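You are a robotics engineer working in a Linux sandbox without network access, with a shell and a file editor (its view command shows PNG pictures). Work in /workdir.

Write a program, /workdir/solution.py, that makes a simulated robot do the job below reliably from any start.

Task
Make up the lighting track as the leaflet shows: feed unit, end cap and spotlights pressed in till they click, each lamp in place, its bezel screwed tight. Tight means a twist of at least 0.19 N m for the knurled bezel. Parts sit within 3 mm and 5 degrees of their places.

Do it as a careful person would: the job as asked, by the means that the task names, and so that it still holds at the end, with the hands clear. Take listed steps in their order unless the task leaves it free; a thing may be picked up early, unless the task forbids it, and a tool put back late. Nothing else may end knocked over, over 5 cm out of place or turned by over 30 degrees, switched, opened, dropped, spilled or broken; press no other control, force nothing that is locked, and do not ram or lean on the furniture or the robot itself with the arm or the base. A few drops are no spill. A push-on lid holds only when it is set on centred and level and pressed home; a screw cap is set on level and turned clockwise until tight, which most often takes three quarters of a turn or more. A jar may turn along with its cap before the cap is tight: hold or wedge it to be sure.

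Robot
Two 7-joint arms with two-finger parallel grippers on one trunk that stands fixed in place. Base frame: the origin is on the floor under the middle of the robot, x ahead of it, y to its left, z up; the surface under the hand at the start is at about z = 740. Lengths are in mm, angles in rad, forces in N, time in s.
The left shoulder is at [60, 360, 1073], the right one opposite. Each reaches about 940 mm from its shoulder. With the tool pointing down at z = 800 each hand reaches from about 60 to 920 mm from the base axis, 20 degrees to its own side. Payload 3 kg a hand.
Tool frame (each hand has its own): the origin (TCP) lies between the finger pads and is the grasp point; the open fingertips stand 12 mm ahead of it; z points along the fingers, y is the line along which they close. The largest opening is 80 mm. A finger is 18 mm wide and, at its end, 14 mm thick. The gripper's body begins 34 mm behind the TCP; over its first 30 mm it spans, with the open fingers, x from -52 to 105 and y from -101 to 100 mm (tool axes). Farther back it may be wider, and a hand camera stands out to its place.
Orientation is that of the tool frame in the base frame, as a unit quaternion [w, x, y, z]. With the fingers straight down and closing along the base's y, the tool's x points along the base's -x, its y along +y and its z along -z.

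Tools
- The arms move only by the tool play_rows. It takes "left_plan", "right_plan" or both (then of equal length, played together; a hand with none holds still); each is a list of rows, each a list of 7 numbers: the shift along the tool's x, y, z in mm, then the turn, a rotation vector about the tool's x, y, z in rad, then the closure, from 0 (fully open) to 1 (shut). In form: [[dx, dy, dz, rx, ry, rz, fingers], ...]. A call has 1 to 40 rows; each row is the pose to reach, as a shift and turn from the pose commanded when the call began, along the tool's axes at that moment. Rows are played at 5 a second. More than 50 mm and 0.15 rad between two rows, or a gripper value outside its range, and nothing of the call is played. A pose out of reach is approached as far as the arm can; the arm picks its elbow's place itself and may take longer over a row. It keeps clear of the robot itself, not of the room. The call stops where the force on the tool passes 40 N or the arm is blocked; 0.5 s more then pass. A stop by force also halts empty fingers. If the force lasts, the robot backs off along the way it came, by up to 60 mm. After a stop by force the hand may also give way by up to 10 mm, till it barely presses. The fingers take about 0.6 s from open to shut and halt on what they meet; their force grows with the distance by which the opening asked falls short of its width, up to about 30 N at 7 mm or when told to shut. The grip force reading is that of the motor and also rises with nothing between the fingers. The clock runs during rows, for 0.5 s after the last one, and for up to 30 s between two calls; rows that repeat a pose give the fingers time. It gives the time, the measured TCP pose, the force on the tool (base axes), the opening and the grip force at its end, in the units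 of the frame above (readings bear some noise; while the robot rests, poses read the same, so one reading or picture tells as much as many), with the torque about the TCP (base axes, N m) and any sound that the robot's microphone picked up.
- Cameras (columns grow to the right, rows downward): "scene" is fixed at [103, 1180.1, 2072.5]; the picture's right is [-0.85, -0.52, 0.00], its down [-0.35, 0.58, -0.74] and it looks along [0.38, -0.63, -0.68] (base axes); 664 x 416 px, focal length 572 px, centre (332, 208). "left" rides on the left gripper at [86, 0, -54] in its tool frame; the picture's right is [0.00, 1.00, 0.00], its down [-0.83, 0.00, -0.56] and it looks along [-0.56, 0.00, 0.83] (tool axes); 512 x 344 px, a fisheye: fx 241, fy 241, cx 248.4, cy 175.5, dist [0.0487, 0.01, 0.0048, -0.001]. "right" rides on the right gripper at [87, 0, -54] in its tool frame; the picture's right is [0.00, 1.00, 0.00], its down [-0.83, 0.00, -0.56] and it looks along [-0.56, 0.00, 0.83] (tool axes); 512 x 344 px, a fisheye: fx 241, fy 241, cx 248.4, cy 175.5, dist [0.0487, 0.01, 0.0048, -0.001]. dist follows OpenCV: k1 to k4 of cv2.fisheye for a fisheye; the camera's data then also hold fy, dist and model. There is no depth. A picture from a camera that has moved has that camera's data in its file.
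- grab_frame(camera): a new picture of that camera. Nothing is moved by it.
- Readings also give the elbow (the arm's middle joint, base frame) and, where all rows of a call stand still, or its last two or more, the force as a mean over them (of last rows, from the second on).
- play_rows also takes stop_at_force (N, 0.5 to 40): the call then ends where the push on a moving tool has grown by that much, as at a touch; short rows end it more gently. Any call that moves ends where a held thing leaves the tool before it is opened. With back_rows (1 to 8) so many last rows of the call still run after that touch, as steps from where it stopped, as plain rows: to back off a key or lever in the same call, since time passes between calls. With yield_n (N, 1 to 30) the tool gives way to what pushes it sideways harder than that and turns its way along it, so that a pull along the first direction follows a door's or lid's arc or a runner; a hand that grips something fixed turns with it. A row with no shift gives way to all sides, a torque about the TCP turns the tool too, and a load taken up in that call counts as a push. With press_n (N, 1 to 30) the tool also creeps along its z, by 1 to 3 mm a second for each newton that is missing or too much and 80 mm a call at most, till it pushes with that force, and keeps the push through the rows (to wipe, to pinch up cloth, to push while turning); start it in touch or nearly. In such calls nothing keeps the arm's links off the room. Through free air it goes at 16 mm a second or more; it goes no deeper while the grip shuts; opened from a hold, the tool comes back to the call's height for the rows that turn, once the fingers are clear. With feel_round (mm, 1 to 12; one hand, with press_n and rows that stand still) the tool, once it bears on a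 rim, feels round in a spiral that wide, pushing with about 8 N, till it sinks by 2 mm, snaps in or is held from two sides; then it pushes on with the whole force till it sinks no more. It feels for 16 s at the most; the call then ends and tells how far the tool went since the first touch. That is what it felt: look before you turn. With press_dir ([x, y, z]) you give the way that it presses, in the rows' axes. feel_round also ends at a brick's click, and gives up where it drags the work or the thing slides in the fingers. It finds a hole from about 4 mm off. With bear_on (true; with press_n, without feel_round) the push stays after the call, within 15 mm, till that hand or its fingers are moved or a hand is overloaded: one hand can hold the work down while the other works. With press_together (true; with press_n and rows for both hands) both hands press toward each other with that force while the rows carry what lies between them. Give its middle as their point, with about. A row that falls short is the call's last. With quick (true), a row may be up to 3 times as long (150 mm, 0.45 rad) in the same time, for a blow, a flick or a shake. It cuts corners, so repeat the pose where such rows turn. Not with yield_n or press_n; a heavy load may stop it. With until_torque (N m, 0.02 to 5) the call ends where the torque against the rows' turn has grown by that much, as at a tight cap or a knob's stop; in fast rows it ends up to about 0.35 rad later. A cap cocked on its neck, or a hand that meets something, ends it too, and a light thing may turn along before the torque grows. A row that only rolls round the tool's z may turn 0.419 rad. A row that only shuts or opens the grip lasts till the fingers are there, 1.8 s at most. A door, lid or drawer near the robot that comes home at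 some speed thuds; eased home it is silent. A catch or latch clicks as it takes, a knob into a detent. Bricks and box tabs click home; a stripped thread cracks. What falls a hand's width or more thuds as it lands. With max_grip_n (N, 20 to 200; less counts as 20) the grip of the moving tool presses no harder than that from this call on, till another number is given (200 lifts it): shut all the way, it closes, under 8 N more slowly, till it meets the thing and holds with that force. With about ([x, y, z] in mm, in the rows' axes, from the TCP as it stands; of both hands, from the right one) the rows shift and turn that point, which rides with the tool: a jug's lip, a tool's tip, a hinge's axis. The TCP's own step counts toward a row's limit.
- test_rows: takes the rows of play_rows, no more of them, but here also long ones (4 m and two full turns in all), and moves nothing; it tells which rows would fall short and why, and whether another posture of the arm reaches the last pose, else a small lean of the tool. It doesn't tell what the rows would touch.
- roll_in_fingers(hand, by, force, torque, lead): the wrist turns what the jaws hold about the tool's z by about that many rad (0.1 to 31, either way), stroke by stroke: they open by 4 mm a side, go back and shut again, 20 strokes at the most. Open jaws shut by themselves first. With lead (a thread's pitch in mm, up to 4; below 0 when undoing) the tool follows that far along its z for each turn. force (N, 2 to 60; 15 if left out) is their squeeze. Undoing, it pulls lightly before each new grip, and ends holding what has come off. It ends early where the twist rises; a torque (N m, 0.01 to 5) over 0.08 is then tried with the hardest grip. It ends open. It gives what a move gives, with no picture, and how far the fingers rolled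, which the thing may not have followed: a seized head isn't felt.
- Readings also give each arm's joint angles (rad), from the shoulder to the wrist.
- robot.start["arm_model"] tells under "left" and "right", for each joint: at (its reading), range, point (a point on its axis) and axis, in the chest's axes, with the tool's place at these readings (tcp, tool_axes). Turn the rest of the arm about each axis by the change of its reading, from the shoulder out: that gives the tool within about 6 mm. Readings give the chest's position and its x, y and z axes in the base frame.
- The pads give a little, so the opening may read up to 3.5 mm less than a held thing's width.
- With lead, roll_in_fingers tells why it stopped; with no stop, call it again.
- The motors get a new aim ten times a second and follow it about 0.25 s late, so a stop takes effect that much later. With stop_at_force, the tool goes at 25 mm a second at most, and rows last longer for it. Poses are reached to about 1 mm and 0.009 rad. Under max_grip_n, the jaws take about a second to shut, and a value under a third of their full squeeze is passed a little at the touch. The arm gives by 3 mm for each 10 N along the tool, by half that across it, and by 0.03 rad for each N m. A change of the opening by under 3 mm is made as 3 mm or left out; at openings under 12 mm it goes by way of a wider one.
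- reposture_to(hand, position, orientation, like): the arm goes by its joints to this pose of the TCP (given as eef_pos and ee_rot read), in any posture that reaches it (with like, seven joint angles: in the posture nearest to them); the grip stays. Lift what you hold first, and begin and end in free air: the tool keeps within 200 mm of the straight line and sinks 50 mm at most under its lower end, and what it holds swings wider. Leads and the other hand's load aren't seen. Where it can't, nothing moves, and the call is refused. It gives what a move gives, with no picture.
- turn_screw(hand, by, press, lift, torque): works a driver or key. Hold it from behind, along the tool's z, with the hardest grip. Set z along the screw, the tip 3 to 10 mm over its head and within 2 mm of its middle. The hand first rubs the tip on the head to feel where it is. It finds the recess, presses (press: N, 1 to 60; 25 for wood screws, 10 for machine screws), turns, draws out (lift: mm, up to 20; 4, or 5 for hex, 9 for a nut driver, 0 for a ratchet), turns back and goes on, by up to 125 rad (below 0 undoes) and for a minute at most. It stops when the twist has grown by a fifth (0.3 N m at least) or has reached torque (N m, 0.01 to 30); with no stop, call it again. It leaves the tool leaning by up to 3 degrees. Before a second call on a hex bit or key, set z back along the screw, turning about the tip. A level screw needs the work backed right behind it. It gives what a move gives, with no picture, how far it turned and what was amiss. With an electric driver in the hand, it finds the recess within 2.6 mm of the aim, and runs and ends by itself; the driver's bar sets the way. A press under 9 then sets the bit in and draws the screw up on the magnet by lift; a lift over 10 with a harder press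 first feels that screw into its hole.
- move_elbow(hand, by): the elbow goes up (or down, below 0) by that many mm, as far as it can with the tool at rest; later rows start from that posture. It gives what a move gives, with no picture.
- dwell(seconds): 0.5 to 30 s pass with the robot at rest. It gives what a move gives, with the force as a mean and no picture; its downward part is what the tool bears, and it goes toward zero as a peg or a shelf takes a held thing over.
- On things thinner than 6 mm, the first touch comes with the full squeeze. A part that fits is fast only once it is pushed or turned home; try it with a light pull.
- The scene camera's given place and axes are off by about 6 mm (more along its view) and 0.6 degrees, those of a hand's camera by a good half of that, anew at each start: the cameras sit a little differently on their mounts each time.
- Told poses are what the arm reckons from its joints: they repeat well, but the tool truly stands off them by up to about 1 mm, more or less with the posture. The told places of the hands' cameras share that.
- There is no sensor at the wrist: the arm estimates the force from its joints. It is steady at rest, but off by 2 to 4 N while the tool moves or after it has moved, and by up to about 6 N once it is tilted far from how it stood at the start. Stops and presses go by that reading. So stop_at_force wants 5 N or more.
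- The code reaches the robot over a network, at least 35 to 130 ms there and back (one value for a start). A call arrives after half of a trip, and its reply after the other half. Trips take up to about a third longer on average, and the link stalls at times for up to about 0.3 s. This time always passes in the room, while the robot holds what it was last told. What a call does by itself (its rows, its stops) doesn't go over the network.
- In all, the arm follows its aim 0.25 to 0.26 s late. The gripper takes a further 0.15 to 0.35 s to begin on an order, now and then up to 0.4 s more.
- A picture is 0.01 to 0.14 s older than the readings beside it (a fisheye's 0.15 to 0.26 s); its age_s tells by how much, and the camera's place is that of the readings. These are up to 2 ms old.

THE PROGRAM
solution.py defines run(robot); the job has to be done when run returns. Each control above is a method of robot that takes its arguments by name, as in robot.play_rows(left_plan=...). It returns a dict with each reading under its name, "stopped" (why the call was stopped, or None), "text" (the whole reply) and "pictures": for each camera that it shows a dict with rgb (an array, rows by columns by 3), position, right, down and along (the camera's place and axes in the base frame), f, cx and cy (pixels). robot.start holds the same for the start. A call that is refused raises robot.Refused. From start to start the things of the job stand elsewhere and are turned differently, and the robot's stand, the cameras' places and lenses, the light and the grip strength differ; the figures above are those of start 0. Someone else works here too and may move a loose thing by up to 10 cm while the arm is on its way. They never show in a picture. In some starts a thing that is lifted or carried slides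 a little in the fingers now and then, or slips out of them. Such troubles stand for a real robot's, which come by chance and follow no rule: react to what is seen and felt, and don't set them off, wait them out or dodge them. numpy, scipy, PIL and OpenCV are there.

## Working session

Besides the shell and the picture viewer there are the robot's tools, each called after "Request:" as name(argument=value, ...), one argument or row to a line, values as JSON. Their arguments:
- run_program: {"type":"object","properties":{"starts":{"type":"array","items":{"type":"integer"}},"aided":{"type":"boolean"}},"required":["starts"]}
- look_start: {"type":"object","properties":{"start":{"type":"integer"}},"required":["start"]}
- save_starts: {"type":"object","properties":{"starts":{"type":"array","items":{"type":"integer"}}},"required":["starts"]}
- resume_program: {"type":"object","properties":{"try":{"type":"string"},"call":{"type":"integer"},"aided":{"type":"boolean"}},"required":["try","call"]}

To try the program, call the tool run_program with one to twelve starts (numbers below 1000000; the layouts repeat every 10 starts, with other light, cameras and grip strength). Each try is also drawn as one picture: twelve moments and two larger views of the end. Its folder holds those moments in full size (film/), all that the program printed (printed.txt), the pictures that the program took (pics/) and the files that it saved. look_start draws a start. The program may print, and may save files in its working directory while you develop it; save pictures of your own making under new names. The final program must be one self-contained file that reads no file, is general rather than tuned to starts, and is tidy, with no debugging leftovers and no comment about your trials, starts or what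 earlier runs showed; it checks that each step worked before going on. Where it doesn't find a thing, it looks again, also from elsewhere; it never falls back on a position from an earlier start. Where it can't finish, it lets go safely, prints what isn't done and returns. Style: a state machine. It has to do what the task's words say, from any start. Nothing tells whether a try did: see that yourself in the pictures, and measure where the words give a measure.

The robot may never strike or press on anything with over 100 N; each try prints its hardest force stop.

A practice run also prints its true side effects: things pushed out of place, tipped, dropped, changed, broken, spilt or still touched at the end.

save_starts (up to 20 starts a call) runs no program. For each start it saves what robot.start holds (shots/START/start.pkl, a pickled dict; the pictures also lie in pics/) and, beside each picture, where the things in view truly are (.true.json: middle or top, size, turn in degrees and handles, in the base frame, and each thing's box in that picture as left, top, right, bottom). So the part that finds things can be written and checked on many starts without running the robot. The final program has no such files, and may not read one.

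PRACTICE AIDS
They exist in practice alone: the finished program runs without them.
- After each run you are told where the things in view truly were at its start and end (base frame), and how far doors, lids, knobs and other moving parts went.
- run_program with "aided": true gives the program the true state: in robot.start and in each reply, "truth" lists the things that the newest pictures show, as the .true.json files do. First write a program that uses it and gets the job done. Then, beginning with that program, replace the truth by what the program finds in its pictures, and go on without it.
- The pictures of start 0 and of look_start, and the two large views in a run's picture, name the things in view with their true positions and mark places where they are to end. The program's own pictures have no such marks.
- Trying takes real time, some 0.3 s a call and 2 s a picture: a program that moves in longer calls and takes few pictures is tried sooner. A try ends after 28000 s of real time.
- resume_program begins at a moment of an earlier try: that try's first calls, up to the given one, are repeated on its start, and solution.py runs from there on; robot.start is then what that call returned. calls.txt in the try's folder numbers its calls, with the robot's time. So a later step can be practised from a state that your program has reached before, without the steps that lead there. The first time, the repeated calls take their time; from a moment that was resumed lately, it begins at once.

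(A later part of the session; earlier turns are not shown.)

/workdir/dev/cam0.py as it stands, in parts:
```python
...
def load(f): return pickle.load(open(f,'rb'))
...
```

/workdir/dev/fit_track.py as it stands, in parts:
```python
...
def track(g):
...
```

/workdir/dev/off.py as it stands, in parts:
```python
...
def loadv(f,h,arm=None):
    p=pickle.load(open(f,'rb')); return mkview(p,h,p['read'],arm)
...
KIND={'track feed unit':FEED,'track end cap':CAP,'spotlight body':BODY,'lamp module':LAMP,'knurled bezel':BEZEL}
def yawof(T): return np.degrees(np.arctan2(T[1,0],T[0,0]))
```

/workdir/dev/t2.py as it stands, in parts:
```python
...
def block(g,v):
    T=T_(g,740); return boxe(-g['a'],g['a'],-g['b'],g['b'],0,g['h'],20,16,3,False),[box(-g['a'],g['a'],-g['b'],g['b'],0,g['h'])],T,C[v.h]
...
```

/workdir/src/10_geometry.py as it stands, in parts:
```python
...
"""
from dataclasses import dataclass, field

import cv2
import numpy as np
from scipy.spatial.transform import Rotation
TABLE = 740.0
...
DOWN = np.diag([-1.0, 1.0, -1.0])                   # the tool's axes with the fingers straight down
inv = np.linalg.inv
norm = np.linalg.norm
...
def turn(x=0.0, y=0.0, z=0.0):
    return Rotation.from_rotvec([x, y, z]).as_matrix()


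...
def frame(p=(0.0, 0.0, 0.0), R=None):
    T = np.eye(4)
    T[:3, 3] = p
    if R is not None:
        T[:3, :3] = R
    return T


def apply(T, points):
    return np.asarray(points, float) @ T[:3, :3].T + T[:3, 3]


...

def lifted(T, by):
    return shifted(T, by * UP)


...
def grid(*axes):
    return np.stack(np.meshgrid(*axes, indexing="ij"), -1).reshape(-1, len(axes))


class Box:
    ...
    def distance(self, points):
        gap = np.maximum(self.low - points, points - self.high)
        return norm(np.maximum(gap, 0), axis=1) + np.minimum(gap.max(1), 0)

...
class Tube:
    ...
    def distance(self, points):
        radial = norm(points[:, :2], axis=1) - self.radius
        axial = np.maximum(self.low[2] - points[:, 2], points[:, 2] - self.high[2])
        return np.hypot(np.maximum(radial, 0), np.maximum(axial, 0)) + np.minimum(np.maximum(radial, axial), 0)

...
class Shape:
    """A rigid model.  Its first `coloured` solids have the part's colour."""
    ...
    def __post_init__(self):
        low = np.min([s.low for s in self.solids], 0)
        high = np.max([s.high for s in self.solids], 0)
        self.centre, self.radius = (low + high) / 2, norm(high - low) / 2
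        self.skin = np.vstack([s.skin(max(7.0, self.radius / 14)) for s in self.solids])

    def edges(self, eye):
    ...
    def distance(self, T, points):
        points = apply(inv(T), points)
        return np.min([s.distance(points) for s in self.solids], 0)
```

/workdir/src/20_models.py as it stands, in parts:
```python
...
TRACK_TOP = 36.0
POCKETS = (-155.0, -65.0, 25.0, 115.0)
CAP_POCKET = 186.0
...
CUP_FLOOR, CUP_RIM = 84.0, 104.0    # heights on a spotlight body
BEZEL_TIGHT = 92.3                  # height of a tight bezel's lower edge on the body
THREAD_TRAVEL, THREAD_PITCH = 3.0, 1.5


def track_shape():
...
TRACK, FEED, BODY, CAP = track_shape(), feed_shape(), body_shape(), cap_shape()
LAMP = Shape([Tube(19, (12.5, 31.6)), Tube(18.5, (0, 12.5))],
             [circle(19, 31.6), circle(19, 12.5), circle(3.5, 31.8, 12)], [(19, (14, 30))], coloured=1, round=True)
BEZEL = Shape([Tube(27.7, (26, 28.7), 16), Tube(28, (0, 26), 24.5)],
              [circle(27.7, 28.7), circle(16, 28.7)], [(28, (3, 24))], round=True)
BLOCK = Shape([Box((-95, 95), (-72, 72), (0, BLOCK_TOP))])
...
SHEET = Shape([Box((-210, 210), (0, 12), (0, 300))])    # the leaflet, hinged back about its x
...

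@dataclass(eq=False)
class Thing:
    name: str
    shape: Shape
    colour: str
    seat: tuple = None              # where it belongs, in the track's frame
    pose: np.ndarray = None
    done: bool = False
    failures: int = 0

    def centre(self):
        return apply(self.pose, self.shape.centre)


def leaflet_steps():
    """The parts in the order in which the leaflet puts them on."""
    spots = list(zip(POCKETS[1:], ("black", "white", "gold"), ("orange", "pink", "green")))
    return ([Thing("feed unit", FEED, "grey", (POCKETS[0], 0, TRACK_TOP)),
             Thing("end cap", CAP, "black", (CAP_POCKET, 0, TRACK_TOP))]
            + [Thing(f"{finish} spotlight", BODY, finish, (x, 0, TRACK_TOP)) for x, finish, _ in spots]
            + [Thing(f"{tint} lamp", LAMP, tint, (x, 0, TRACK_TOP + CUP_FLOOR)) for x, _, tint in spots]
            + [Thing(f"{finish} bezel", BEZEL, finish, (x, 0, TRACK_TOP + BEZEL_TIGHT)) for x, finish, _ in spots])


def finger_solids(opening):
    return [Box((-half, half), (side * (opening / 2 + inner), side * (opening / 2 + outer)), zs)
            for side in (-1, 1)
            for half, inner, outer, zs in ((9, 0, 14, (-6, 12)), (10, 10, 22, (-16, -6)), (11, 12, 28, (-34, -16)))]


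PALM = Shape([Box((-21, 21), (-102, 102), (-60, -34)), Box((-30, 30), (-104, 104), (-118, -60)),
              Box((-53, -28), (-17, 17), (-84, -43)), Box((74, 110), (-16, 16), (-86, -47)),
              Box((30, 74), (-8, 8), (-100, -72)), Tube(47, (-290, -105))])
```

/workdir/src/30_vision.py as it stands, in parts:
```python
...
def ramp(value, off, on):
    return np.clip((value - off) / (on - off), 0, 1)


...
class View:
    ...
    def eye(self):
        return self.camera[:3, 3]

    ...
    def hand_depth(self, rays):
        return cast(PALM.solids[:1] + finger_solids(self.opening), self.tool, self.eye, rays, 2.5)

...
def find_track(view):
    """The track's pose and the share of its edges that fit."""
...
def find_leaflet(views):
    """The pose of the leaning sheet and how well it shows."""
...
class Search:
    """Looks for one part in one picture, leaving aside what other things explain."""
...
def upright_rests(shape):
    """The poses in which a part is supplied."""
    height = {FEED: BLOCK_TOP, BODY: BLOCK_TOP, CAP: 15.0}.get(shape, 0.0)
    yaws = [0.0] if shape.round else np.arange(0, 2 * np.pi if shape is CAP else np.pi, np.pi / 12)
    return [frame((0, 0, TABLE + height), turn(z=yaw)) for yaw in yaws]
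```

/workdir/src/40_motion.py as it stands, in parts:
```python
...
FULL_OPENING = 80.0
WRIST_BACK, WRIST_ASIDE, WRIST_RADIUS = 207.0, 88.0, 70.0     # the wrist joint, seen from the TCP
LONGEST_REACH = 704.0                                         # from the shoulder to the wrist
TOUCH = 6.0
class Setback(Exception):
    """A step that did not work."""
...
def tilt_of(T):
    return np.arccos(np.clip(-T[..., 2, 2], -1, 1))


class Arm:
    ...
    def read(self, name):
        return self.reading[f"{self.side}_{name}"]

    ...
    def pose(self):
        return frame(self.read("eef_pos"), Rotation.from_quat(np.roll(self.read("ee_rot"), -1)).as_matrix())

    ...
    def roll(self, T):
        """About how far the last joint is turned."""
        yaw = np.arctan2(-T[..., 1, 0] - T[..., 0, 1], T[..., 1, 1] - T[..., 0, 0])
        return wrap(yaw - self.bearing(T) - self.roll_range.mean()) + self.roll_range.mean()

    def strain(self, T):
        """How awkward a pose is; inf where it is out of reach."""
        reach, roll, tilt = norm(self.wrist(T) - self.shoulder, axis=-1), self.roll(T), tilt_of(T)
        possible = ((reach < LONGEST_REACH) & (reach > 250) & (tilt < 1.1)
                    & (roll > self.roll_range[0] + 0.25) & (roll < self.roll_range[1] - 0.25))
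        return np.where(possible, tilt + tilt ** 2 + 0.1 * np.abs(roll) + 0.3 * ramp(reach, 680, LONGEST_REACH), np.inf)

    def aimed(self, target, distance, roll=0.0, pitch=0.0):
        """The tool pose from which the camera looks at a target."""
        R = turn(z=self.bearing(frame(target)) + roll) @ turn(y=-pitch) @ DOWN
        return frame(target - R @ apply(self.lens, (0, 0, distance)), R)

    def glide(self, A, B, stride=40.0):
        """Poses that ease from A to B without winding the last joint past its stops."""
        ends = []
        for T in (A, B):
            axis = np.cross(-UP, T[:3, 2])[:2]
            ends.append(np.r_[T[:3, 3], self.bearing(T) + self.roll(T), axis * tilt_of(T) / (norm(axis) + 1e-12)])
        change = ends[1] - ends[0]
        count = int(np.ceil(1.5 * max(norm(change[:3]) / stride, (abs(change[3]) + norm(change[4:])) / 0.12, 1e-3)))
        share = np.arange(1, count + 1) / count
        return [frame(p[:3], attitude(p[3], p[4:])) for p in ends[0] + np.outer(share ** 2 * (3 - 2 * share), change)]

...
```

```bash
cd /workdir; python3 - <<'E'
p='src/10_geometry.py'; s=open(p).read()
s=s.replace('''        self.centre, self.radius = (low + high) / 2, norm(high - low) / 2
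''','''        self.centre, self.radius = (low + high) / 2, norm(high - low) / 2
        self.bounds = Box(*zip(low, high))
''')
s=s.replace('''        return np.min([s.distance(points) for s in self.solids], 0)
''','''        return np.min([s.distance(points) for s in self.solids], 0)


def gap_between(a, A, b, B, far=30.0):
    """The distance between shape a at pose A and shape b at pose B, or far if it is more."""
    gap = far
    if norm(apply(A, a.centre) - apply(B, b.centre)) < a.radius + b.radius + far:
        for skin, shape, T in ((a.skin, b, inv(B) @ A), (b.skin, a, inv(A) @ B)):
            points = apply(T, skin)
            points = points[shape.bounds.distance(points) < gap]
            if len(points):
                gap = min(gap, *(solid.distance(points).min() for solid in shape.solids))
    return gap
''')
s=s.replace("from dataclasses import dataclass, field\n","from dataclasses import dataclass, field\nfrom enum import Enum, auto\nfrom functools import lru_cache\n")
s=s.replace('''def lifted(T, by):''','''def spun(T, by):
    """T turned about its own z."""
    return T @ frame(R=turn(z=by))


def lifted(T, by):''')
open(p,'w').write(s)

p='src/20_models.py'; s=open(p).read()
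old=s[s.index("@dataclass(eq=False)\nclass Thing"):s.index("def finger_solids")]
new='''@dataclass(eq=False)
class Thing:
    name: str
    shape: Shape
    colour: str
    step: int = 0                   # its number in the leaflet
    host: "Thing" = None            # what it goes on,
    place: tuple = None             # and where in that thing's frame
    needs: "Thing" = None           # what has to be there before it
    pose: np.ndarray = None
    done: bool = False
    setbacks: int = 0
    bad_grips: list = field(default_factory=list)

    def centre(self):
        return apply(self.pose, self.shape.centre)

    def seat(self):
        host = self.host
        return (host.pose if host.done else host.seat()) @ frame(self.place)


def leaflet_parts(track):
    """What the leaflet puts on the track."""
    parts = [Thing("feed unit", FEED, "grey", 1, track, (POCKETS[0], 0, TRACK_TOP), track),
             Thing("end cap", CAP, "black", 2, track, (CAP_POCKET, 0, TRACK_TOP), track)]
    for x, finish, tint in zip(POCKETS[1:], ("black", "white", "gold"), ("orange", "pink", "green")):
        body = Thing(f"{finish} spotlight", BODY, finish, 3, track, (x, 0, TRACK_TOP), track)
        lamp = Thing(f"{tint} lamp", LAMP, tint, 4, body, (0, 0, CUP_FLOOR), body)
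        parts += [body, lamp, Thing(f"{finish} bezel", BEZEL, finish, 5, body, (0, 0, BEZEL_TIGHT), lamp)]
    return sorted(parts, key=lambda part: part.step)


'''
s=s.replace(old,new)
s=s.replace('''def finger_solids(opening):
    return [Box((-half, half), (side * (opening / 2 + inner), side * (opening / 2 + outer)), zs)
            for side in (-1, 1)
            for half, inner, outer, zs in ((9, 0, 14, (-6, 12)), (10, 10, 22, (-16, -6)), (11, 12, 28, (-34, -16)))]
''','''@lru_cache(maxsize=None)
def fingers(opening):
    return Shape([Box((-half, half), (side * (opening / 2 + inner), side * (opening / 2 + outer)), zs)
                  for side in (-1, 1)
                  for half, inner, outer, zs in ((9, 0, 14, (-6, FINGERTIP)), (10, 10, 22, (-16, -6)), (11, 12, 28, (-34, -16)))])
''')
s=s.replace("THREAD_TRAVEL, THREAD_PITCH = 3.0, 1.5\n","THREAD_TRAVEL, THREAD_PITCH = 3.0, 1.5\nFINGERTIP = 12.0                    # how far the fingers stand ahead of the TCP\n")
open(p,'w').write(s)

p='src/30_vision.py'; s=open(p).read()
s=s.replace("finger_solids(self.opening)","fingers(self.opening).solids")
open(p,'w').write(s)

p='src/40_motion.py'; s=open(p).read()
old=s[s.index("    def aimed("):s.index("    def glide(")]
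new='''    def aimed(self, target, distance, roll=0.0, lean=0.0):
        """A tool pose from which the camera looks at a target, leant outward by more if it has to; or None."""
        bearing = self.bearing(frame(target))
        for angle in np.arange(lean, 0.9, 0.1):
            R = turn(z=bearing) @ turn(y=-angle) @ turn(z=roll) @ DOWN
            T = frame(target - R @ apply(self.lens, (0, 0, distance)), R)
            if np.isfinite(self.strain(T)):
                return T
        return None

'''
s=s.replace(old,new)
open(p,'w').write(s)
E
cat > src/50_planning.py <<'E'
# ---------------------------------------------------------------------------- planning

HOVER = 70.0                        # height over a grasp from which the hand looks at the part
PLAY = 16.0                         # how much wider than a part the fingers open
ANY_WAY = np.arange(48) * np.pi / 24
ACROSS, LENGTHWISE = (0.0, np.pi), (-np.pi / 2, np.pi / 2)

# Where parts are taken: the point between the pads, the width there, the ways the hand may face, and a cost.
HOLDS = {FEED: [((0, 0, 41.5), 19.0, ANY_WAY, 0.3), ((0, 0, 18), 35.4, ACROSS, 0.0)],
         BODY: [((0, 0, 81), 52.0, ANY_WAY, 0.0), ((0, 0, 88), 52.0, ANY_WAY, 0.2)],
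         CAP: [((4, 0, z), width, ways, 0.05 * (z - 14)) for z in (14, 15.5, 17)
               for width, ways in ((30.6, LENGTHWISE), (35.4, ACROSS))],
         LAMP: [((0, 0, 26), 38.0, ANY_WAY, 0.0)],
         BEZEL: [((0, 0, 18), 56.0, ANY_WAY, 0.0)]}


@lru_cache(maxsize=None)
def grips(shape):
    """All tool poses on a part, in its own frame, with their widths and costs."""
    pitches = [turn(y=pitch) @ DOWN for pitch in np.arange(-40, 40) * np.pi / 40]
    rows = [(frame(point, facing @ pitch), width, cost) for point, width, ways, cost in HOLDS[shape]
            for facing in [turn(z=way) for way in ways] for pitch in pitches]
    return tuple(map(np.array, zip(*rows)))


@dataclass
class Plan:
    arm: Arm
    grip: np.ndarray                # the tool's pose in the part's frame
    width: float
    goal: np.ndarray                # where the part is let go
    final: bool                     # True for its seat, False for a stop on the table
    cost: float


class Scene:
    """What is known to stand where, and the ways through it."""

    def __init__(self):
        self.track = Thing("track", TRACK, "grey", done=True)
        self.leaflet = Thing("leaflet", SHEET, "white")
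        self.block = Thing("block", BLOCK, "wood")
        self.parts = leaflet_parts(self.track)

    def things(self, *but):
        return [thing for thing in [self.track, self.leaflet, self.block] + self.parts
                if thing.pose is not None and thing not in but]

    def with_spotlights(self, *but):
        """The things as they will stand once the spotlights are on the track."""
        bodies = [part for part in self.parts if part.shape is BODY and not part.done]
        return self.things(*but, *bodies) + [Thing(body.name, BODY, body.colour, pose=lifted(body.seat(), 15)) for body in bodies]

    def gap(self, arm, tool, opening, things, supports=()):
        """The hand's distance from things.  The fingers may come close to the table and to supports."""
        tips, wrist = fingers(round(opening)), arm.wrist(tool)
        gaps = [apply(tool, PALM.skin)[:, 2].min() - TABLE, wrist[2] - WRIST_RADIUS - TABLE,
                10 * (apply(tool, tips.skin)[:, 2].min() - TABLE - 0.5)]
        for thing in things:
            gaps += [gap_between(PALM, tool, thing.shape, thing.pose),
                     thing.shape.distance(thing.pose, wrist[None])[0] - WRIST_RADIUS,
                     gap_between(tips, tool, thing.shape, thing.pose) * (10 if thing in supports else 1)]
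        return min(gaps)

    def crowding(self, arm, tool, opening, things, supports):
        """The cost of having the hand at a pose and just above it."""
        gap = self.gap(arm, tool, opening, things, supports)
        if gap > 2:
            gap = min(gap, self.gap(arm, lifted(tool, 25), opening, things, supports))
        return 2 * ramp(gap, 14, 2) ** 2 if gap > 2 else np.inf

    def best_plan(self, arm, part, goals, final, things, limit=np.inf):
        """The cheapest way for an arm to bring a part to one of some (pose, cost) goals; or None."""
        tools, widths, costs = grips(part.shape)
        picks = part.pose @ tools
        costs = costs + arm.strain(picks) + 0.01 * arm.strain(lifted(picks, 110))
        if final and part.shape.round:
            costs = np.where(tilt_of(tools) < 0.01, costs, np.inf)
        for bad in part.bad_grips:
            costs = costs + 0.7 * (norm(picks[:, :3, :3] - bad[:3, :3], axis=(1, 2)) < 0.5)
        usable = np.nonzero(np.isfinite(costs))[0]
        table = np.array([costs[usable] + extra + arm.strain(goal @ tools[usable]) for goal, extra in goals])
        supports = [self.block] + ([part.host, part.needs] if final else [])

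        @lru_cache(maxsize=None)
        def at_pick(k):
            if gap_between(PALM, tools[k], part.shape, np.eye(4)) < 2:
                return np.inf
            return self.crowding(arm, picks[k], widths[k] + PLAY, things, [self.block])

        best = None
        for g, u in zip(*np.unravel_index(np.argsort(table, axis=None), table.shape)):
            k, cost = usable[u], table[g, u]
            if cost >= limit:
                break
            cost += at_pick(k)
            if cost < limit:
                cost += self.crowding(arm, goals[g][0] @ tools[k], widths[k] + PLAY, things, supports)
            if cost < limit:
                best, limit = Plan(arm, tools[k], widths[k], goals[g][0], final, cost), cost
        return best

    def direct_plan(self, arms, part, things):
        """The best way to bring a part to its seat in one go; or None."""
        seat = part.seat()
        if part.shape.round:
            goals = [(spun(lifted(seat, 8), spin), 0.0) for spin in ANY_WAY[::2]]
        else:
            goals = [(seat, 0.0)] + ([] if part.shape is CAP else [(spun(seat, np.pi), 0.0)])
            goals = [(goal, 2.0 * (goal[:3, 0] @ part.pose[:3, 0] < -0.5 and len(goals) > 1)) for goal, _ in goals]
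        best = None
        for arm in arms:
            best = self.best_plan(arm, part, goals, True, things, best.cost if best else np.inf) or best
        return best

    def free_spots(self, part):
        """Bare places on the robot's side of the track, the handiest first."""
        spots = grid(np.arange(500, 700, 20.0), np.arange(-300, 600, 20.0), [TABLE + 15])
        room = np.min([thing.shape.distance(thing.pose, spots) for thing in self.things(part)], 0) - part.shape.radius
        costs = (norm(spots - part.seat()[:3, 3], axis=1) + norm(spots - part.centre(), axis=1)) / 300 + 2 * ramp(room, 90, 40)
        return spots[np.argsort(costs)[room[np.argsort(costs)] > 40]]

    def relay_plan(self, arms, part):
        """A way to bring a part to a stop on the table from which it can go straight to its seat; or None."""
        things, later = self.things(part), self.with_spotlights(part)
        rest = upright_rests(part.shape)[0]
        tried = []
        for spot in self.free_spots(part):
            if len(tried) == 8:
                break
            if any(norm(spot - other) < 55 for other in tried):
                continue
            tried.append(spot)
            stop = frame((*spot[:2], rest[2, 3]), self.track.pose[:3, :3])
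            if not self.direct_plan(arms, replace(part, pose=stop, bad_grips=[]), later if part.step > 3 else things):
                continue
            goals = [(spun(stop, spin), 0.0) for spin in (ANY_WAY[::2] if part.shape.round else [0.0])]
            plans = [plan for plan in (self.best_plan(arm, part, goals, False, things) for arm in arms) if plan]
            if plans:
                return min(plans, key=lambda plan: plan.cost)
        return None

    def path(self, arm, target, load=None, hold=None):
        """Poses from where the hand is to a target: straight if that is clear, else up, across and down."""
        things, start = self.things(load), arm.pose
        stride = 30.0 if load else 42.0

        def clear(tool):
            gaps = [self.gap(arm, tool, FULL_OPENING * (1 - arm.closure) if load is None else arm.opening, things)]
            if load:
                gaps += [gap_between(load.shape, tool @ hold, thing.shape, thing.pose) for thing in things]
                gaps.append(apply(tool @ hold, load.shape.skin)[:, 2].min() - TABLE)
            return min(gaps) > 18

        poses = arm.glide(start, target, stride)
        if all(map(clear, [start] + poses)):
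            return poses
        for height in np.arange(min(start[2, 3], target[2, 3]) + 10, 1090, 15):
            A, B = (lifted(T, max(0, height - T[2, 3])) for T in (start, target))
            poses = arm.glide(A, B, stride)
            if all(map(clear, [A, B] + poses)):
                return arm.glide(start, A, stride) + poses + arm.glide(B, target, 20.0)
        raise Setback("there is no clear way")
E
sed -i 's/from dataclasses import dataclass, field/from dataclasses import dataclass, field, replace/' src/10_geometry.py
cat > dev/t8.py <<'E'
exec(open('/workdir/dev/off.py').read())
class Rb: pass
COL={}
def scene_of(s):
    D=f'/workdir/runs/012_start{s}/'; rb=Rb(); rb.start=pickle.load(open(f'/workdir/shots/{s}/start.pkl','rb'))
    arms=[Arm(rb,h) for h in('left','right')]
    f=f'/workdir/dev/scene{s}.pkl'; S=Scene()
    if not os.path.exists(f):
        V=[loadv(D+n+'.pkl',h) for n,h in(('l0','left'),('r0','right'),('l2','left'))]; V1=loadv(D+'l1.pkl','left')
        truth={(t['name'],tuple(t['centre'])):t for n in('l0','r0','l2') for t in pickle.load(open(D+n+'.pkl','rb'))['truth']}.values()
        T,q=find_track(V[0]); S.track.pose=frame((725,round(T[1,3]/50)*50,740),turn(z=-np.pi/2)); S.leaflet.pose=find_leaflet([V1,V[0]])[0]
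        for p in sorted(S.parts,key=lambda p:(-p.shape.radius,p.colour!='gold')):
            p.pose,sc=max((Search(v,p,S.things()).best(upright_rests(p.shape)) for v in V),key=lambda f:f[1])
            t=min((t for t in truth if KIND.get(t['name']) is p.shape),key=lambda t:norm(p.centre()[:2]-t['centre'][:2]))
            R=turn(z=np.radians(t['yaw'])); p.pose=frame((*(np.array(t['centre'])-R@p.shape.centre)[:2],upright_rests(p.shape)[0][2,3]),R)
        st=[p for p in S.parts if p.shape in(BODY,FEED)]
        S.block.pose=frame((*np.mean([p.pose[:2,3] for p in st],0),TABLE),st[0].pose[:3,:3])
        pickle.dump({t.name:t.pose for t in S.things()},open(f,'wb'))
    d=pickle.load(open(f,'rb'))
    for t in [S.track,S.leaflet,S.block]+S.parts: t.pose=d[t.name]
    return arms,S
def desc(S,p,P):
    if P is None: return 'NONE'
    a=P.arm; A=p.pose@P.grip; B=P.goal@P.grip
    return f"{a.side[0]} {'' if P.final else 'relay'+str(P.goal[:2,3].round())} c{P.cost:.2f} z{P.grip[2,3]:.0f} w{P.width:.0f} tilt{tilt_of(A):.2f} roll{a.roll(A):.1f}/{a.roll(B):.1f} gap{S.gap(a,A,P.width+PLAY,S.things(p),[S.block]):.0f}/{S.gap(a,B,P.width+PLAY,S.things(p),[S.block,p.host,p.needs]):.0f}"
if __name__=='__main__':
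  for s in map(int,sys.argv[1:]):
    arms,S=scene_of(s); print('==',s)
    for step in range(1,6):
        todo=[p for p in S.parts if p.step==step]
        if step==3:
            for p in S.parts:
                if p.step>3:
                    t0=time.time(); a=S.direct_plan(arms,p,S.with_spotlights(p))
        todo.sort(key=lambda p:norm(p.pose[:2,3]-arms[0].shoulder[:2]))
        for p in todo:
            t0=time.time(); P=S.direct_plan(arms,p,S.things(p)); out=''
            if P is None:
                P=S.relay_plan(arms,p); out=desc(S,p,P)+' -> '
                if P: p.pose=P.goal; P=S.direct_plan(arms,p,S.things(p))
            print(f'{p.name:16}',out+desc(S,p,P),f'[{time.time()-t0:.1f}]',flush=True); p.pose=p.seat(); p.done=True
E
export OMP_NUM_THREADS=1 OPENBLAS_NUM_THREADS=1; (python3 dev/t8.py 10 11 12 13 14 > /tmp/a.txt 2>&1 &  python3 dev/t8.py 15 16 17 18 19 > /tmp/b.txt 2>&1; wait); cat /tmp/a.txt /tmp/b.txt | grep -v "lamp.*c0\.[0-3].*\[0" | cut -c1-170
```

```text
== 10
feed unit        l  c0.68 z42 w19 tilt0.08 roll0.7/0.9 gap12/30 [0.4]
end cap          r  c0.18 z14 w35 tilt0.00 roll0.7/1.1 gap23/30 [0.1]
white spotlight  l  c0.05 z81 w52 tilt0.00 roll-0.0/0.5 gap22/30 [0.0]
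gold spotlight   l  c1.25 z81 w52 tilt0.31 roll0.4/0.8 gap16/12 [0.1]
black spotlight  l  c1.49 z81 w52 tilt0.39 roll-0.5/-0.2 gap30/13 [0.1]
white bezel      r relay[ 620. -160.] c0.01 z18 w56 tilt0.00 roll0.0/0.0 gap17/30 -> l  c0.07 z18 w56 tilt0.00 roll-0.0/0.1 gap30/16 [0.1]
gold bezel       NONE -> NONE [0.4]
black bezel      r relay[ 620. -160.] c0.01 z18 w56 tilt0.00 roll0.0/0.0 gap30/30 -> l  c0.11 z18 w56 tilt0.00 roll-0.0/-0.3 gap30/13 [0.3]
== 11
feed unit        l  c0.68 z42 w19 tilt0.08 roll1.0/0.9 gap13/30 [0.4]
end cap          l  c2.55 z14 w31 tilt0.55 roll-3.1/-2.6 gap26/27 [0.0]
white spotlight  l  c0.03 z81 w52 tilt0.00 roll-0.1/0.2 gap22/30 [0.0]
black spotlight  l  c0.10 z81 w52 tilt0.00 roll-0.6/-0.4 gap19/15 [0.1]
gold spotlight   l  c0.07 z81 w52 tilt0.00 roll-0.5/-0.2 gap30/15 [0.1]
white bezel      r relay[ 600. -140.] c0.01 z18 w56 tilt0.00 roll0.1/0.0 gap19/30 -> l  c0.01 z18 w56 tilt0.00 roll-0.0/0.1 gap30/16 [0.1]
gold bezel       r  c0.36 z18 w56 tilt0.00 roll-0.0/-0.0 gap19/13 [0.0]
black bezel      r relay[ 620. -160.] c0.01 z18 w56 tilt0.00 roll-0.0/-0.1 gap30/30 -> l  c0.11 z18 w56 tilt0.00 roll-0.0/-0.3 gap30/13 [0.3]
== 12
feed unit        l  c0.65 z42 w19 tilt0.08 roll0.1/0.9 gap12/30 [0.3]
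end cap          l  c0.77 z14 w31 tilt0.16 roll0.2/0.5 gap23/12 [0.0]
white spotlight  l  c0.11 z81 w52 tilt0.00 roll-0.5/0.6 gap19/30 [0.0]
gold spotlight   l  c0.12 z81 w52 tilt0.00 roll0.1/1.1 gap18/15 [0.1]
black spotlight  l  c0.87 z81 w52 tilt0.24 roll0.1/1.0 gap30/13 [0.0]
gold bezel       r relay[ 620. -160.] c0.48 z18 w56 tilt0.08 roll-0.4/-0.1 gap13/30 -> l  c0.07 z18 w56 tilt0.00 roll-0.0/-0.1 gap30/22 [0.8]
white bezel      r relay[ 620. -160.] c0.13 z18 w56 tilt0.00 roll0.5/-0.1 gap15/30 -> l  c0.10 z18 w56 tilt0.00 roll-0.0/-0.2 gap30/13 [0.2]
black bezel      r relay[ 620. -160.] c0.04 z18 w56 tilt0.00 roll-0.0/-0.1 gap30/30 -> l  c0.11 z18 w56 tilt0.00 roll-0.0/-0.3 gap30/13 [0.3]
== 13
feed unit        l  c0.70 z42 w19 tilt0.08 roll1.2/0.7 gap12/30 [0.3]
end cap          l  c0.37 z14 w31 tilt0.00 roll0.4/0.4 gap17/20 [0.0]
white spotlight  l  c0.01 z81 w52 tilt0.00 roll-0.0/-0.1 gap21/30 [0.0]
black spotlight  l  c0.10 z81 w52 tilt0.00 roll-0.4/-0.6 gap18/15 [0.1]
gold spotlight   l  c0.06 z81 w52 tilt0.00 roll-0.3/-0.3 gap30/15 [0.1]
gold bezel       l relay[640. -80.] c1.92 z18 w56 tilt0.39 roll0.2/0.1 gap8/19 -> l  c0.01 z18 w56 tilt0.00 roll-0.0/-0.1 gap30/18 [0.6]
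white bezel      r relay[ 680. -100.] c0.34 z18 w56 tilt0.08 roll0.1/-0.0 gap14/30 -> l  c0.21 z18 w56 tilt0.00 roll-0.0/-0.5 gap30/19 [0.3]
black bezel      r relay[ 680. -100.] c0.07 z18 w56 tilt0.00 roll0.1/-0.0 gap30/30 -> l  c0.22 z18 w56 tilt0.00 roll-0.0/-0.6 gap30/19 [0.4]
== 14
feed unit        l  c0.64 z42 w19 tilt0.08 roll0.2/0.9 gap12/30 [0.3]
end cap          r  c0.09 z14 w31 tilt0.00 roll-0.5/-0.4 gap24/20 [0.0]
white spotlight  l  c0.11 z81 w52 tilt0.00 roll-0.5/0.6 gap19/30 [0.0]
gold spotlight   l  c0.12 z81 w52 tilt0.00 roll0.1/1.1 gap18/15 [0.1]
black spotlight  l  c0.68 z81 w52 tilt0.16 roll0.1/1.0 gap30/16 [0.0]
gold bezel       r relay[ 620. -160.] c1.41 z18 w56 tilt0.08 roll-1.0/0.0 gap6/30 -> l  c0.07 z18 w56 tilt0.00 roll-0.0/-0.1 gap30/22 [0.8]
white bezel      r relay[ 620. -160.] c0.10 z18 w56 tilt0.00 roll0.1/0.0 gap20/30 -> l  c0.09 z18 w56 tilt0.00 roll-0.0/-0.2 gap30/13 [0.2]
black bezel      r relay[ 620. -160.] c0.01 z18 w56 tilt0.00 roll-0.0/0.0 gap30/30 -> l  c0.11 z18 w56 tilt0.00 roll-0.0/-0.3 gap30/13 [0.3]
== 15
feed unit        l  c0.65 z42 w19 tilt0.08 roll0.3/0.9 gap12/30 [0.3]
end cap          l  c0.68 z14 w31 tilt0.16 roll0.5/0.5 gap23/12 [0.0]
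white spotlight  l  c0.10 z81 w52 tilt0.00 roll-0.4/0.6 gap19/30 [0.1]
gold spotlight   l  c0.13 z81 w52 tilt0.00 roll-1.1/-0.2 gap18/15 [0.1]
black spotlight  l  c0.10 z81 w52 tilt0.00 roll0.1/0.9 gap30/15 [0.1]
gold bezel       r relay[ 640. -180.] c0.58 z18 w56 tilt0.16 roll0.0/-0.0 gap13/30 -> r  c0.08 z18 w56 tilt0.00 roll-0.0/-0.0 gap30/22 [0.1]
white bezel      r relay[ 620. -160.] c0.11 z18 w56 tilt0.00 roll-0.5/0.0 gap17/30 -> l  c0.09 z18 w56 tilt0.00 roll-0.0/-0.2 gap30/13 [0.3]
black bezel      r relay[ 620. -160.] c0.33 z18 w56 tilt0.08 roll0.1/0.0 gap30/30 -> l  c0.11 z18 w56 tilt0.00 roll-0.0/-0.3 gap30/13 [0.3]
== 16
feed unit        l  c4.72 z42 w19 tilt0.94 roll-2.8/-2.0 gap11/11 [4.6]
end cap          l  c0.10 z14 w31 tilt0.00 roll0.7/0.3 gap30/20 [0.0]
gold spotlight   l  c0.17 z81 w52 tilt0.00 roll0.3/1.4 gap19/30 [0.1]
white spotlight  l  c0.11 z81 w52 tilt0.00 roll-0.3/0.8 gap20/22 [0.0]
black spotlight  l  c0.09 z81 w52 tilt0.00 roll-0.1/0.8 gap30/28 [0.0]
white bezel      l  c0.24 z18 w56 tilt0.00 roll0.0/0.1 gap30/16 [0.0]
gold bezel       NONE -> NONE [6.7]
black bezel      r relay[680.   0.] c0.30 z18 w56 tilt0.08 roll-0.1/-0.0 gap30/30 -> l  c0.06 z18 w56 tilt0.00 roll0.0/0.4 gap30/13 [0.4]
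== 17
feed unit        l  c0.68 z42 w19 tilt0.08 roll0.4/0.9 gap12/30 [0.2]
end cap          l  c1.88 z14 w31 tilt0.39 roll-2.9/-2.6 gap18/14 [0.0]
white spotlight  l  c0.54 z81 w52 tilt0.16 roll-0.1/0.7 gap17/30 [0.0]
gold spotlight   l  c1.23 z81 w52 tilt0.31 roll0.2/1.0 gap23/17 [0.1]
black spotlight  l  c3.79 z88 w52 tilt0.79 roll-0.6/0.1 gap30/8 [0.5]
gold bezel       r  c0.15 z18 w56 tilt0.00 roll-0.7/-0.0 gap14/22 [0.1]
white bezel      r relay[ 620. -160.] c0.01 z18 w56 tilt0.00 roll-0.0/0.0 gap16/30 -> l  c0.10 z18 w56 tilt0.00 roll-0.0/-0.2 gap30/13 [0.2]
black bezel      r relay[ 620. -160.] c0.01 z18 w56 tilt0.00 roll0.0/-0.1 gap30/30 -> l  c0.11 z18 w56 tilt0.00 roll-0.0/-0.3 gap30/13 [0.3]
== 18
feed unit        l  c0.66 z42 w19 tilt0.08 roll0.3/0.9 gap12/30 [0.3]
end cap          l  c0.83 z14 w31 tilt0.24 roll-0.1/0.5 gap13/20 [0.0]
white spotlight  l  c0.09 z81 w52 tilt0.00 roll-0.3/0.6 gap20/30 [0.0]
gold spotlight   l  c0.13 z81 w52 tilt0.00 roll-1.0/-0.2 gap18/15 [0.2]
black spotlight  l  c0.39 z81 w52 tilt0.08 roll0.3/1.0 gap30/19 [0.3]
gold bezel       r  c0.33 z18 w56 tilt0.00 roll-0.1/-0.0 gap15/22 [0.1]
white bezel      r relay[ 620. -160.] c0.01 z18 w56 tilt0.00 roll0.0/0.0 gap30/30 -> l  c0.09 z18 w56 tilt0.00 roll-0.0/-0.2 gap30/13 [0.2]
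black bezel      NONE -> NONE [1.0]
== 19
feed unit        l  c0.76 z42 w19 tilt0.08 roll1.4/0.9 gap12/30 [0.4]
end cap          l  c0.48 z14 w31 tilt0.08 roll-0.0/0.5 gap30/13 [0.0]
white spotlight  l  c0.01 z81 w52 tilt0.00 roll0.1/-0.1 gap21/30 [0.0]
black spotlight  l  c0.32 z81 w52 tilt0.08 roll-0.1/-0.3 gap14/13 [0.0]
gold spotlight   l  c0.95 z81 w52 tilt0.24 roll-0.3/-0.3 gap30/13 [0.1]
gold bezel       r  c0.13 z18 w56 tilt0.00 roll-0.3/-0.0 gap13/22 [0.1]
white bezel      r relay[ 620. -160.] c0.01 z18 w56 tilt0.00 roll-0.0/0.0 gap30/30 -> l  c0.09 z18 w56 tilt0.00 roll-0.0/-0.2 gap30/13 [0.2]
black bezel      r relay[ 620. -160.] c1.07 z18 w56 tilt0.31 roll0.1/0.0 gap29/29 -> l  c0.10 z18 w56 tilt0.00 roll-0.0/-0.3 gap30/13 [0.3]
```

```bash
cd /workdir; export OMP_NUM_THREADS=1 OPENBLAS_NUM_THREADS=1; cat > /tmp/d.py <<'E'
__name__='x'
exec(open('/workdir/dev/t8.py').read())
arms,S=scene_of(16); p=S.parts[0]; a=arms[0]
for t in S.things(): print(t.name,t.pose[:3,3],yawof(t.pose))
for az in np.arange(0,2*np.pi,np.pi/12):
    G=frame((0,0,41.5),turn(z=az)@DOWN); A=p.pose@G
    print(round(np.degrees(az)),a.strain(A),a.strain(p.seat()@G),[(t.name[:7],round(gap_between(PALM,A,t.shape,t.pose))) for t in S.things(p) if gap_between(PALM,A,t.shape,t.pose)<30],S.gap(a,p.seat()@G,35,S.things(p),[S.track]))
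E
python3 /tmp/d.py
```

```text
Traceback (most recent call last):
  File "/tmp/d.py", line 2, in <module>
    exec(open('/workdir/dev/t8.py').read())
    ~~~~^^^^^^^^^^^^^^^^^^^^^^^^^^^^^^^^^^^
  File "<string>", line 1, in <module>
  File "<string>", line 2, in <module>
  File "/workdir/src/20_models.py", line 71, in <module>
    @dataclass(eq=False)
     ~~~~~~~~~^^^^^^^^^^
AttributeError: 'NoneType' object has no attribute '__dict__'. Did you mean: '__dir__'?
```

```bash
cd /workdir; export OMP_NUM_THREADS=1 OPENBLAS_NUM_THREADS=1; sed -i 's/host: "Thing" = None  /host: object = None   /; s/needs: "Thing" = None  /needs: object = None   /' src/20_models.py; python3 /tmp/d.py
```

```text
track [725. 350. 740.] -89.99999999999999
leaflet [999. 218. 740.] -98.02140913183155
block [629.5 614.  740. ] -123.00000000000001
feed unit [567. 597. 762.] -123.00000000000001
end cap [674.5  130.71 755.  ] -68.00000000000001
black spotlight [692. 631. 762.] -123.00000000000001
white spotlight [620. 678. 762.] -123.00000000000001
gold spotlight [639. 550. 762.] -123.00000000000001
orange lamp [645.  10. 740.] -118.00000000000001
pink lamp [666. -77. 740.] -74.0
green lamp [586.  95. 740.] -86.0
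black bezel [ 802. -107.  740.] -106.99999999999999
white bezel [743. -12. 740.] -58.00000000000001
gold bezel [904. 197. 740.] -115.0
0 0.2583792294307076 0.1785306398037713 [('white s', -2), ('gold sp', -12)] -0.5
15 0.2321992906507927 0.15235070102385634 [('black s', 18), ('white s', -14), ('gold sp', -12)] -1.5
30 0.20601935187087778 0.12617076224394141 [('black s', -2), ('white s', 7), ('gold sp', -4)] 0.551576211330989
45 0.17983941309096282 0.09999082346402646 [('black s', 1), ('white s', 15), ('gold sp', 7)] -1.5
60 0.15365947431104787 0.0738108846841115 [('black s', -1), ('white s', -2), ('gold sp', 8)] -1.5
75 0.12747953553113295 0.04763094590419659 [('black s', 7), ('white s', -12), ('gold sp', 5)] -1.5
90 0.10129959675121798 0.02145100712428163 [('white s', -12), ('gold sp', 7)] 0.8328157299974741
105 0.07511965797130303 0.0047289316556333285 [('white s', -12), ('gold sp', 4)] 2.247682600805774
120 0.04893971919138811 0.03090887043554824 [('white s', -2), ('gold sp', 8)] 1.1660492300595955
135 0.022759780411473154 0.05708880921546316 [('white s', 15), ('gold sp', 7)] -11.5
150 0.003420179441866461 0.08326876906880278 [('white s', 18), ('gold sp', -4)] -11.500000000000085
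165 0.029600097148356763 0.10944868677529307 [('white s', 15), ('gold sp', -12)] -11.5
180 0.05578003592827168 0.13562862555520808 [('white s', 18), ('gold sp', -12)] -0.5
195 0.0819599747081866 0.161808564335123 [('black s', 18), ('white s', 15), ('gold sp', -11)] 16.785592543638508
210 0.10813993456152621 inf [('black s', -2), ('white s', 18), ('gold sp', -4)] 21.196962328996573
225 0.13431985226801643 inf [('black s', 1), ('white s', 15), ('gold sp', 7)] 17.59479492351469
240 0.16049980594909286 inf [('black s', -1), ('white s', -2), ('gold sp', 1)] 19.913870625974504
255 inf inf [('black s', 7), ('white s', -12), ('gold sp', -15)] 16.68148690202094
270 inf 0.335610272483261 [('white s', -12), ('gold sp', -4)] 0.8328157299974741
285 inf 0.30943033370334605 [('black s', 29), ('white s', -11), ('gold sp', -15)] 2.247682600805774
300 inf 0.2832503949234311 [('black s', 2), ('white s', -2), ('gold sp', 1)] 1.1660492300595777
315 0.3369190457704525 0.25707045614351615 [('black s', -4), ('white s', 15), ('gold sp', 7)] -11.5
330 0.31073910699053764 0.23089051736360122 [('black s', -2), ('white s', 6), ('gold sp', -4)] -11.5
345 0.2845591682106227 0.2047105785836863 [('black s', 17), ('white s', -15), ('gold sp', -12)] -11.5
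```

```bash
cd /workdir; export OMP_NUM_THREADS=1 OPENBLAS_NUM_THREADS=1; python3 - <<'E'
p='src/40_motion.py'; s=open(p).read()
s=s.replace("LONGEST_REACH = 704.0 ","LONGEST_REACH = 713.0 ")
s=s.replace("return np.where(possible, tilt + tilt ** 2 + 0.1 * np.abs(roll) + 0.3 * ramp(reach, 680, LONGEST_REACH), np.inf)",
"stretch = 0.3 * ramp(LONGEST_REACH - reach, 28, 5) + 0.5 * ramp(LONGEST_REACH - reach, 5, 0)\n        return np.where(possible, tilt + tilt ** 2 + 0.1 * np.abs(roll) + stretch, np.inf)")
open(p,'w').write(s)

p='src/50_planning.py'; s=open(p).read()
old=s[s.index("# Where parts are taken"):s.index("@dataclass\nclass Plan")]
new='''# How parts are taken: a point on the part, how far beside it the TCP may be, the width between
# the pads, the ways that the hand may face, and a cost.
HOLDS = {FEED: [((0, 0, 41.5), 0, 19.0, ANY_WAY, 0.3), ((0, 0, 18), 0, 35.4, ACROSS, 0.0)],
         BODY: [((0, 0, 81), 0, 52.0, ANY_WAY, 0.0), ((0, 0, 87), 0, 52.0, ANY_WAY, 0.2), ((0, 0, 85), 6, 52.0, ANY_WAY, 0.4)],
         CAP: [((4, 0, z), aside, width, ways, 0.05 * (z - 14 + aside)) for z in (14, 15.5, 17) for aside in (0, 7)
               for width, ways in ((30.6, LENGTHWISE), (35.4, ACROSS))],
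         LAMP: [((0, 0, 26), 0, 38.0, ANY_WAY, 0.0), ((0, 0, 28), 7, 38.0, ANY_WAY, 0.4)],
         BEZEL: [((0, 0, 18), 0, 56.0, ANY_WAY, 0.0), ((0, 0, 23), 5, 56.0, ANY_WAY, 0.3), ((0, 0, 26), 10, 56.0, ANY_WAY, 0.7)]}


@lru_cache(maxsize=None)
def grips(shape):
    """All tool poses on a part, in its own frame, with their widths and costs."""
    rows = []
    for point, aside, width, ways, cost in HOLDS[shape]:
        # A TCP beside the point lies toward a leaning hand, so that the fingertips reach the point.
        poses = np.array([frame((aside * np.sign(pitch), 0, 0), turn(y=pitch) @ DOWN)
                          for pitch in np.arange(-40, 40) * np.pi / 40 if not aside or 0.3 < abs(pitch) < 1.1])
        rows += [(tool, width, cost) for way in ways for tool in frame(point, turn(z=way)) @ poses]
    return tuple(map(np.array, zip(*rows)))


'''
s=s.replace(old,new)
old=s[s.index("    def relay_plan("):s.index("    def path(")]
new='''    def relay_plan(self, arms, part, things):
        """A way to bring a part to a stop on the table from which it can go straight to its seat; or None."""
        later = self.with_spotlights(part) if part.shape.round else things
        height = TABLE - part.shape.bounds.low[2]
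        tried = []
        for spot in self.free_spots(part):
            if len(tried) == 8:
                break
            if any(norm(spot - other) < 55 for other in tried):
                continue
            tried.append(spot)
            stop = frame((*spot[:2], height), self.track.pose[:3, :3])
            onward = self.direct_plan(arms, replace(part, pose=stop, bad_grips=[]), later)
            if onward and onward.cost < 1:
                goals = [(spun(stop, spin), 0.0) for spin in (ANY_WAY[::2] if part.shape.round else [0.0])]
                plans = [plan for plan in (self.best_plan(arm, part, goals, False, things) for arm in arms) if plan]
                if plans:
                    plan = min(plans, key=lambda plan: plan.cost)
                    return replace(plan, cost=plan.cost + onward.cost + RELAY_COST)
        return None

    def plan(self, arms, part, things):
        """The best first leg of a part's way to its seat; or None."""
        plan = self.direct_plan(arms, part, things)
        if (plan is None or plan.cost > RELAY_COST + 0.5) and part.shape is not BODY:
            relay = self.relay_plan(arms, part, things)
            if relay and (plan is None or relay.cost < plan.cost):
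                return relay
        return plan

    def early_plan(self, arms, part):
        """A relay for a part that the spotlights will be in the way of; or None."""
        later = self.plan(arms, part, self.with_spotlights(part))
        if later and later.cost < RELAY_COST + 1:
            return None
        now = self.relay_plan(arms, part, self.things(part))
        return now if now and (later is None or now.cost < later.cost - 0.6) else None

'''
s=s.replace(old,new).replace("ANY_WAY = ","RELAY_COST = 1.5\nANY_WAY = ")
open(p,'w').write(s)

p='dev/t8.py'; s=open(p).read()
old=s[s.index("        if step==3:"):]
new='''        if step==3:
            for p in S.parts:
                if p.step>3:
                    t0=time.time(); P=S.early_plan(arms,p)
                    if P: print('EARLY',p.name,desc(S,p,P),f'[{time.time()-t0:.1f}]'); p.pose=P.goal
        todo.sort(key=lambda p:norm(p.pose[:2,3]-arms[0].shoulder[:2]))
        for p in todo:
            t0=time.time(); P=S.plan(arms,p,S.things(p)); out=''; c=P.cost-1.5*(not P.final) if P else 9
            if P and not P.final:
                out=desc(S,p,P)+' -> '; p.pose=P.goal; P=S.plan(arms,p,S.things(p))
            if c>.8: print(f'{p.name:16}',out+desc(S,p,P),f'[{time.time()-t0:.1f}]',flush=True)
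            p.pose=p.seat(); p.done=True
'''
open(p,'w').write(s.replace(old,new))
E
(python3 dev/t8.py 10 11 12 13 14 > /tmp/a.txt 2>&1 &  python3 dev/t8.py 15 16 17 18 19 > /tmp/b.txt 2>&1; wait); cat /tmp/a.txt /tmp/b.txt | cut -c1-170
```

```text
Still running in the background as job /tmp/bash_jobs.1000/f21dc531105d (pid 2471).
```

```bash
cat /tmp/a.txt /tmp/b.txt | cut -c1-170; ps aux | grep t8 | head
```

```text
== 10
EARLY gold bezel l relay[560. 140.] c5.29 z26 w56 tilt0.63 roll-3.1/0.0 gap30/30 [29.0]
gold spotlight   l  c1.20 z81 w52 tilt0.31 roll0.4/0.8 gap16/12 [0.1]
black spotlight  l  c1.44 z81 w52 tilt0.39 roll-0.5/-0.2 gap30/13 [0.2]
== 11
end cap          l  c2.27 z14 w31 tilt0.47 roll-3.1/-2.6 gap30/27 [0.5]
white bezel      r relay[ 640. -180.] c2.30 z18 w56 tilt0.00 roll0.1/0.1 gap19/30 -> l  c0.78 z18 w56 tilt0.00 roll-0.0/0.1 gap30/16 [0.1]
== 12
gold bezel       r  c0.80 z18 w56 tilt0.00 roll-0.4/-0.0 gap19/22 [0.1]
== 15
== 16
feed unit        l relay[520. 400.] c2.76 z42 w19 tilt0.08 roll-0.2/0.7 gap12/30 -> l  c0.64 z42 w19 tilt0.00 roll1.7/1.6 gap30/17 [5.5]
EARLY gold bezel l relay[540. 240.] c3.66 z23 w56 tilt0.47 roll0.0/-0.0 gap15/15 [31.4]
== 17
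end cap          l  c1.69 z14 w31 tilt0.31 roll-2.9/-2.6 gap22/14 [0.1]
gold spotlight   l  c1.18 z81 w52 tilt0.31 roll0.2/1.0 gap23/17 [0.1]
black spotlight  l  c3.12 z85 w52 tilt0.63 roll-0.6/0.1 gap30/9 [0.6]
agent     2495  0.0  0.0   4320  2620 ?        S    11:25   0:00 grep t8
```

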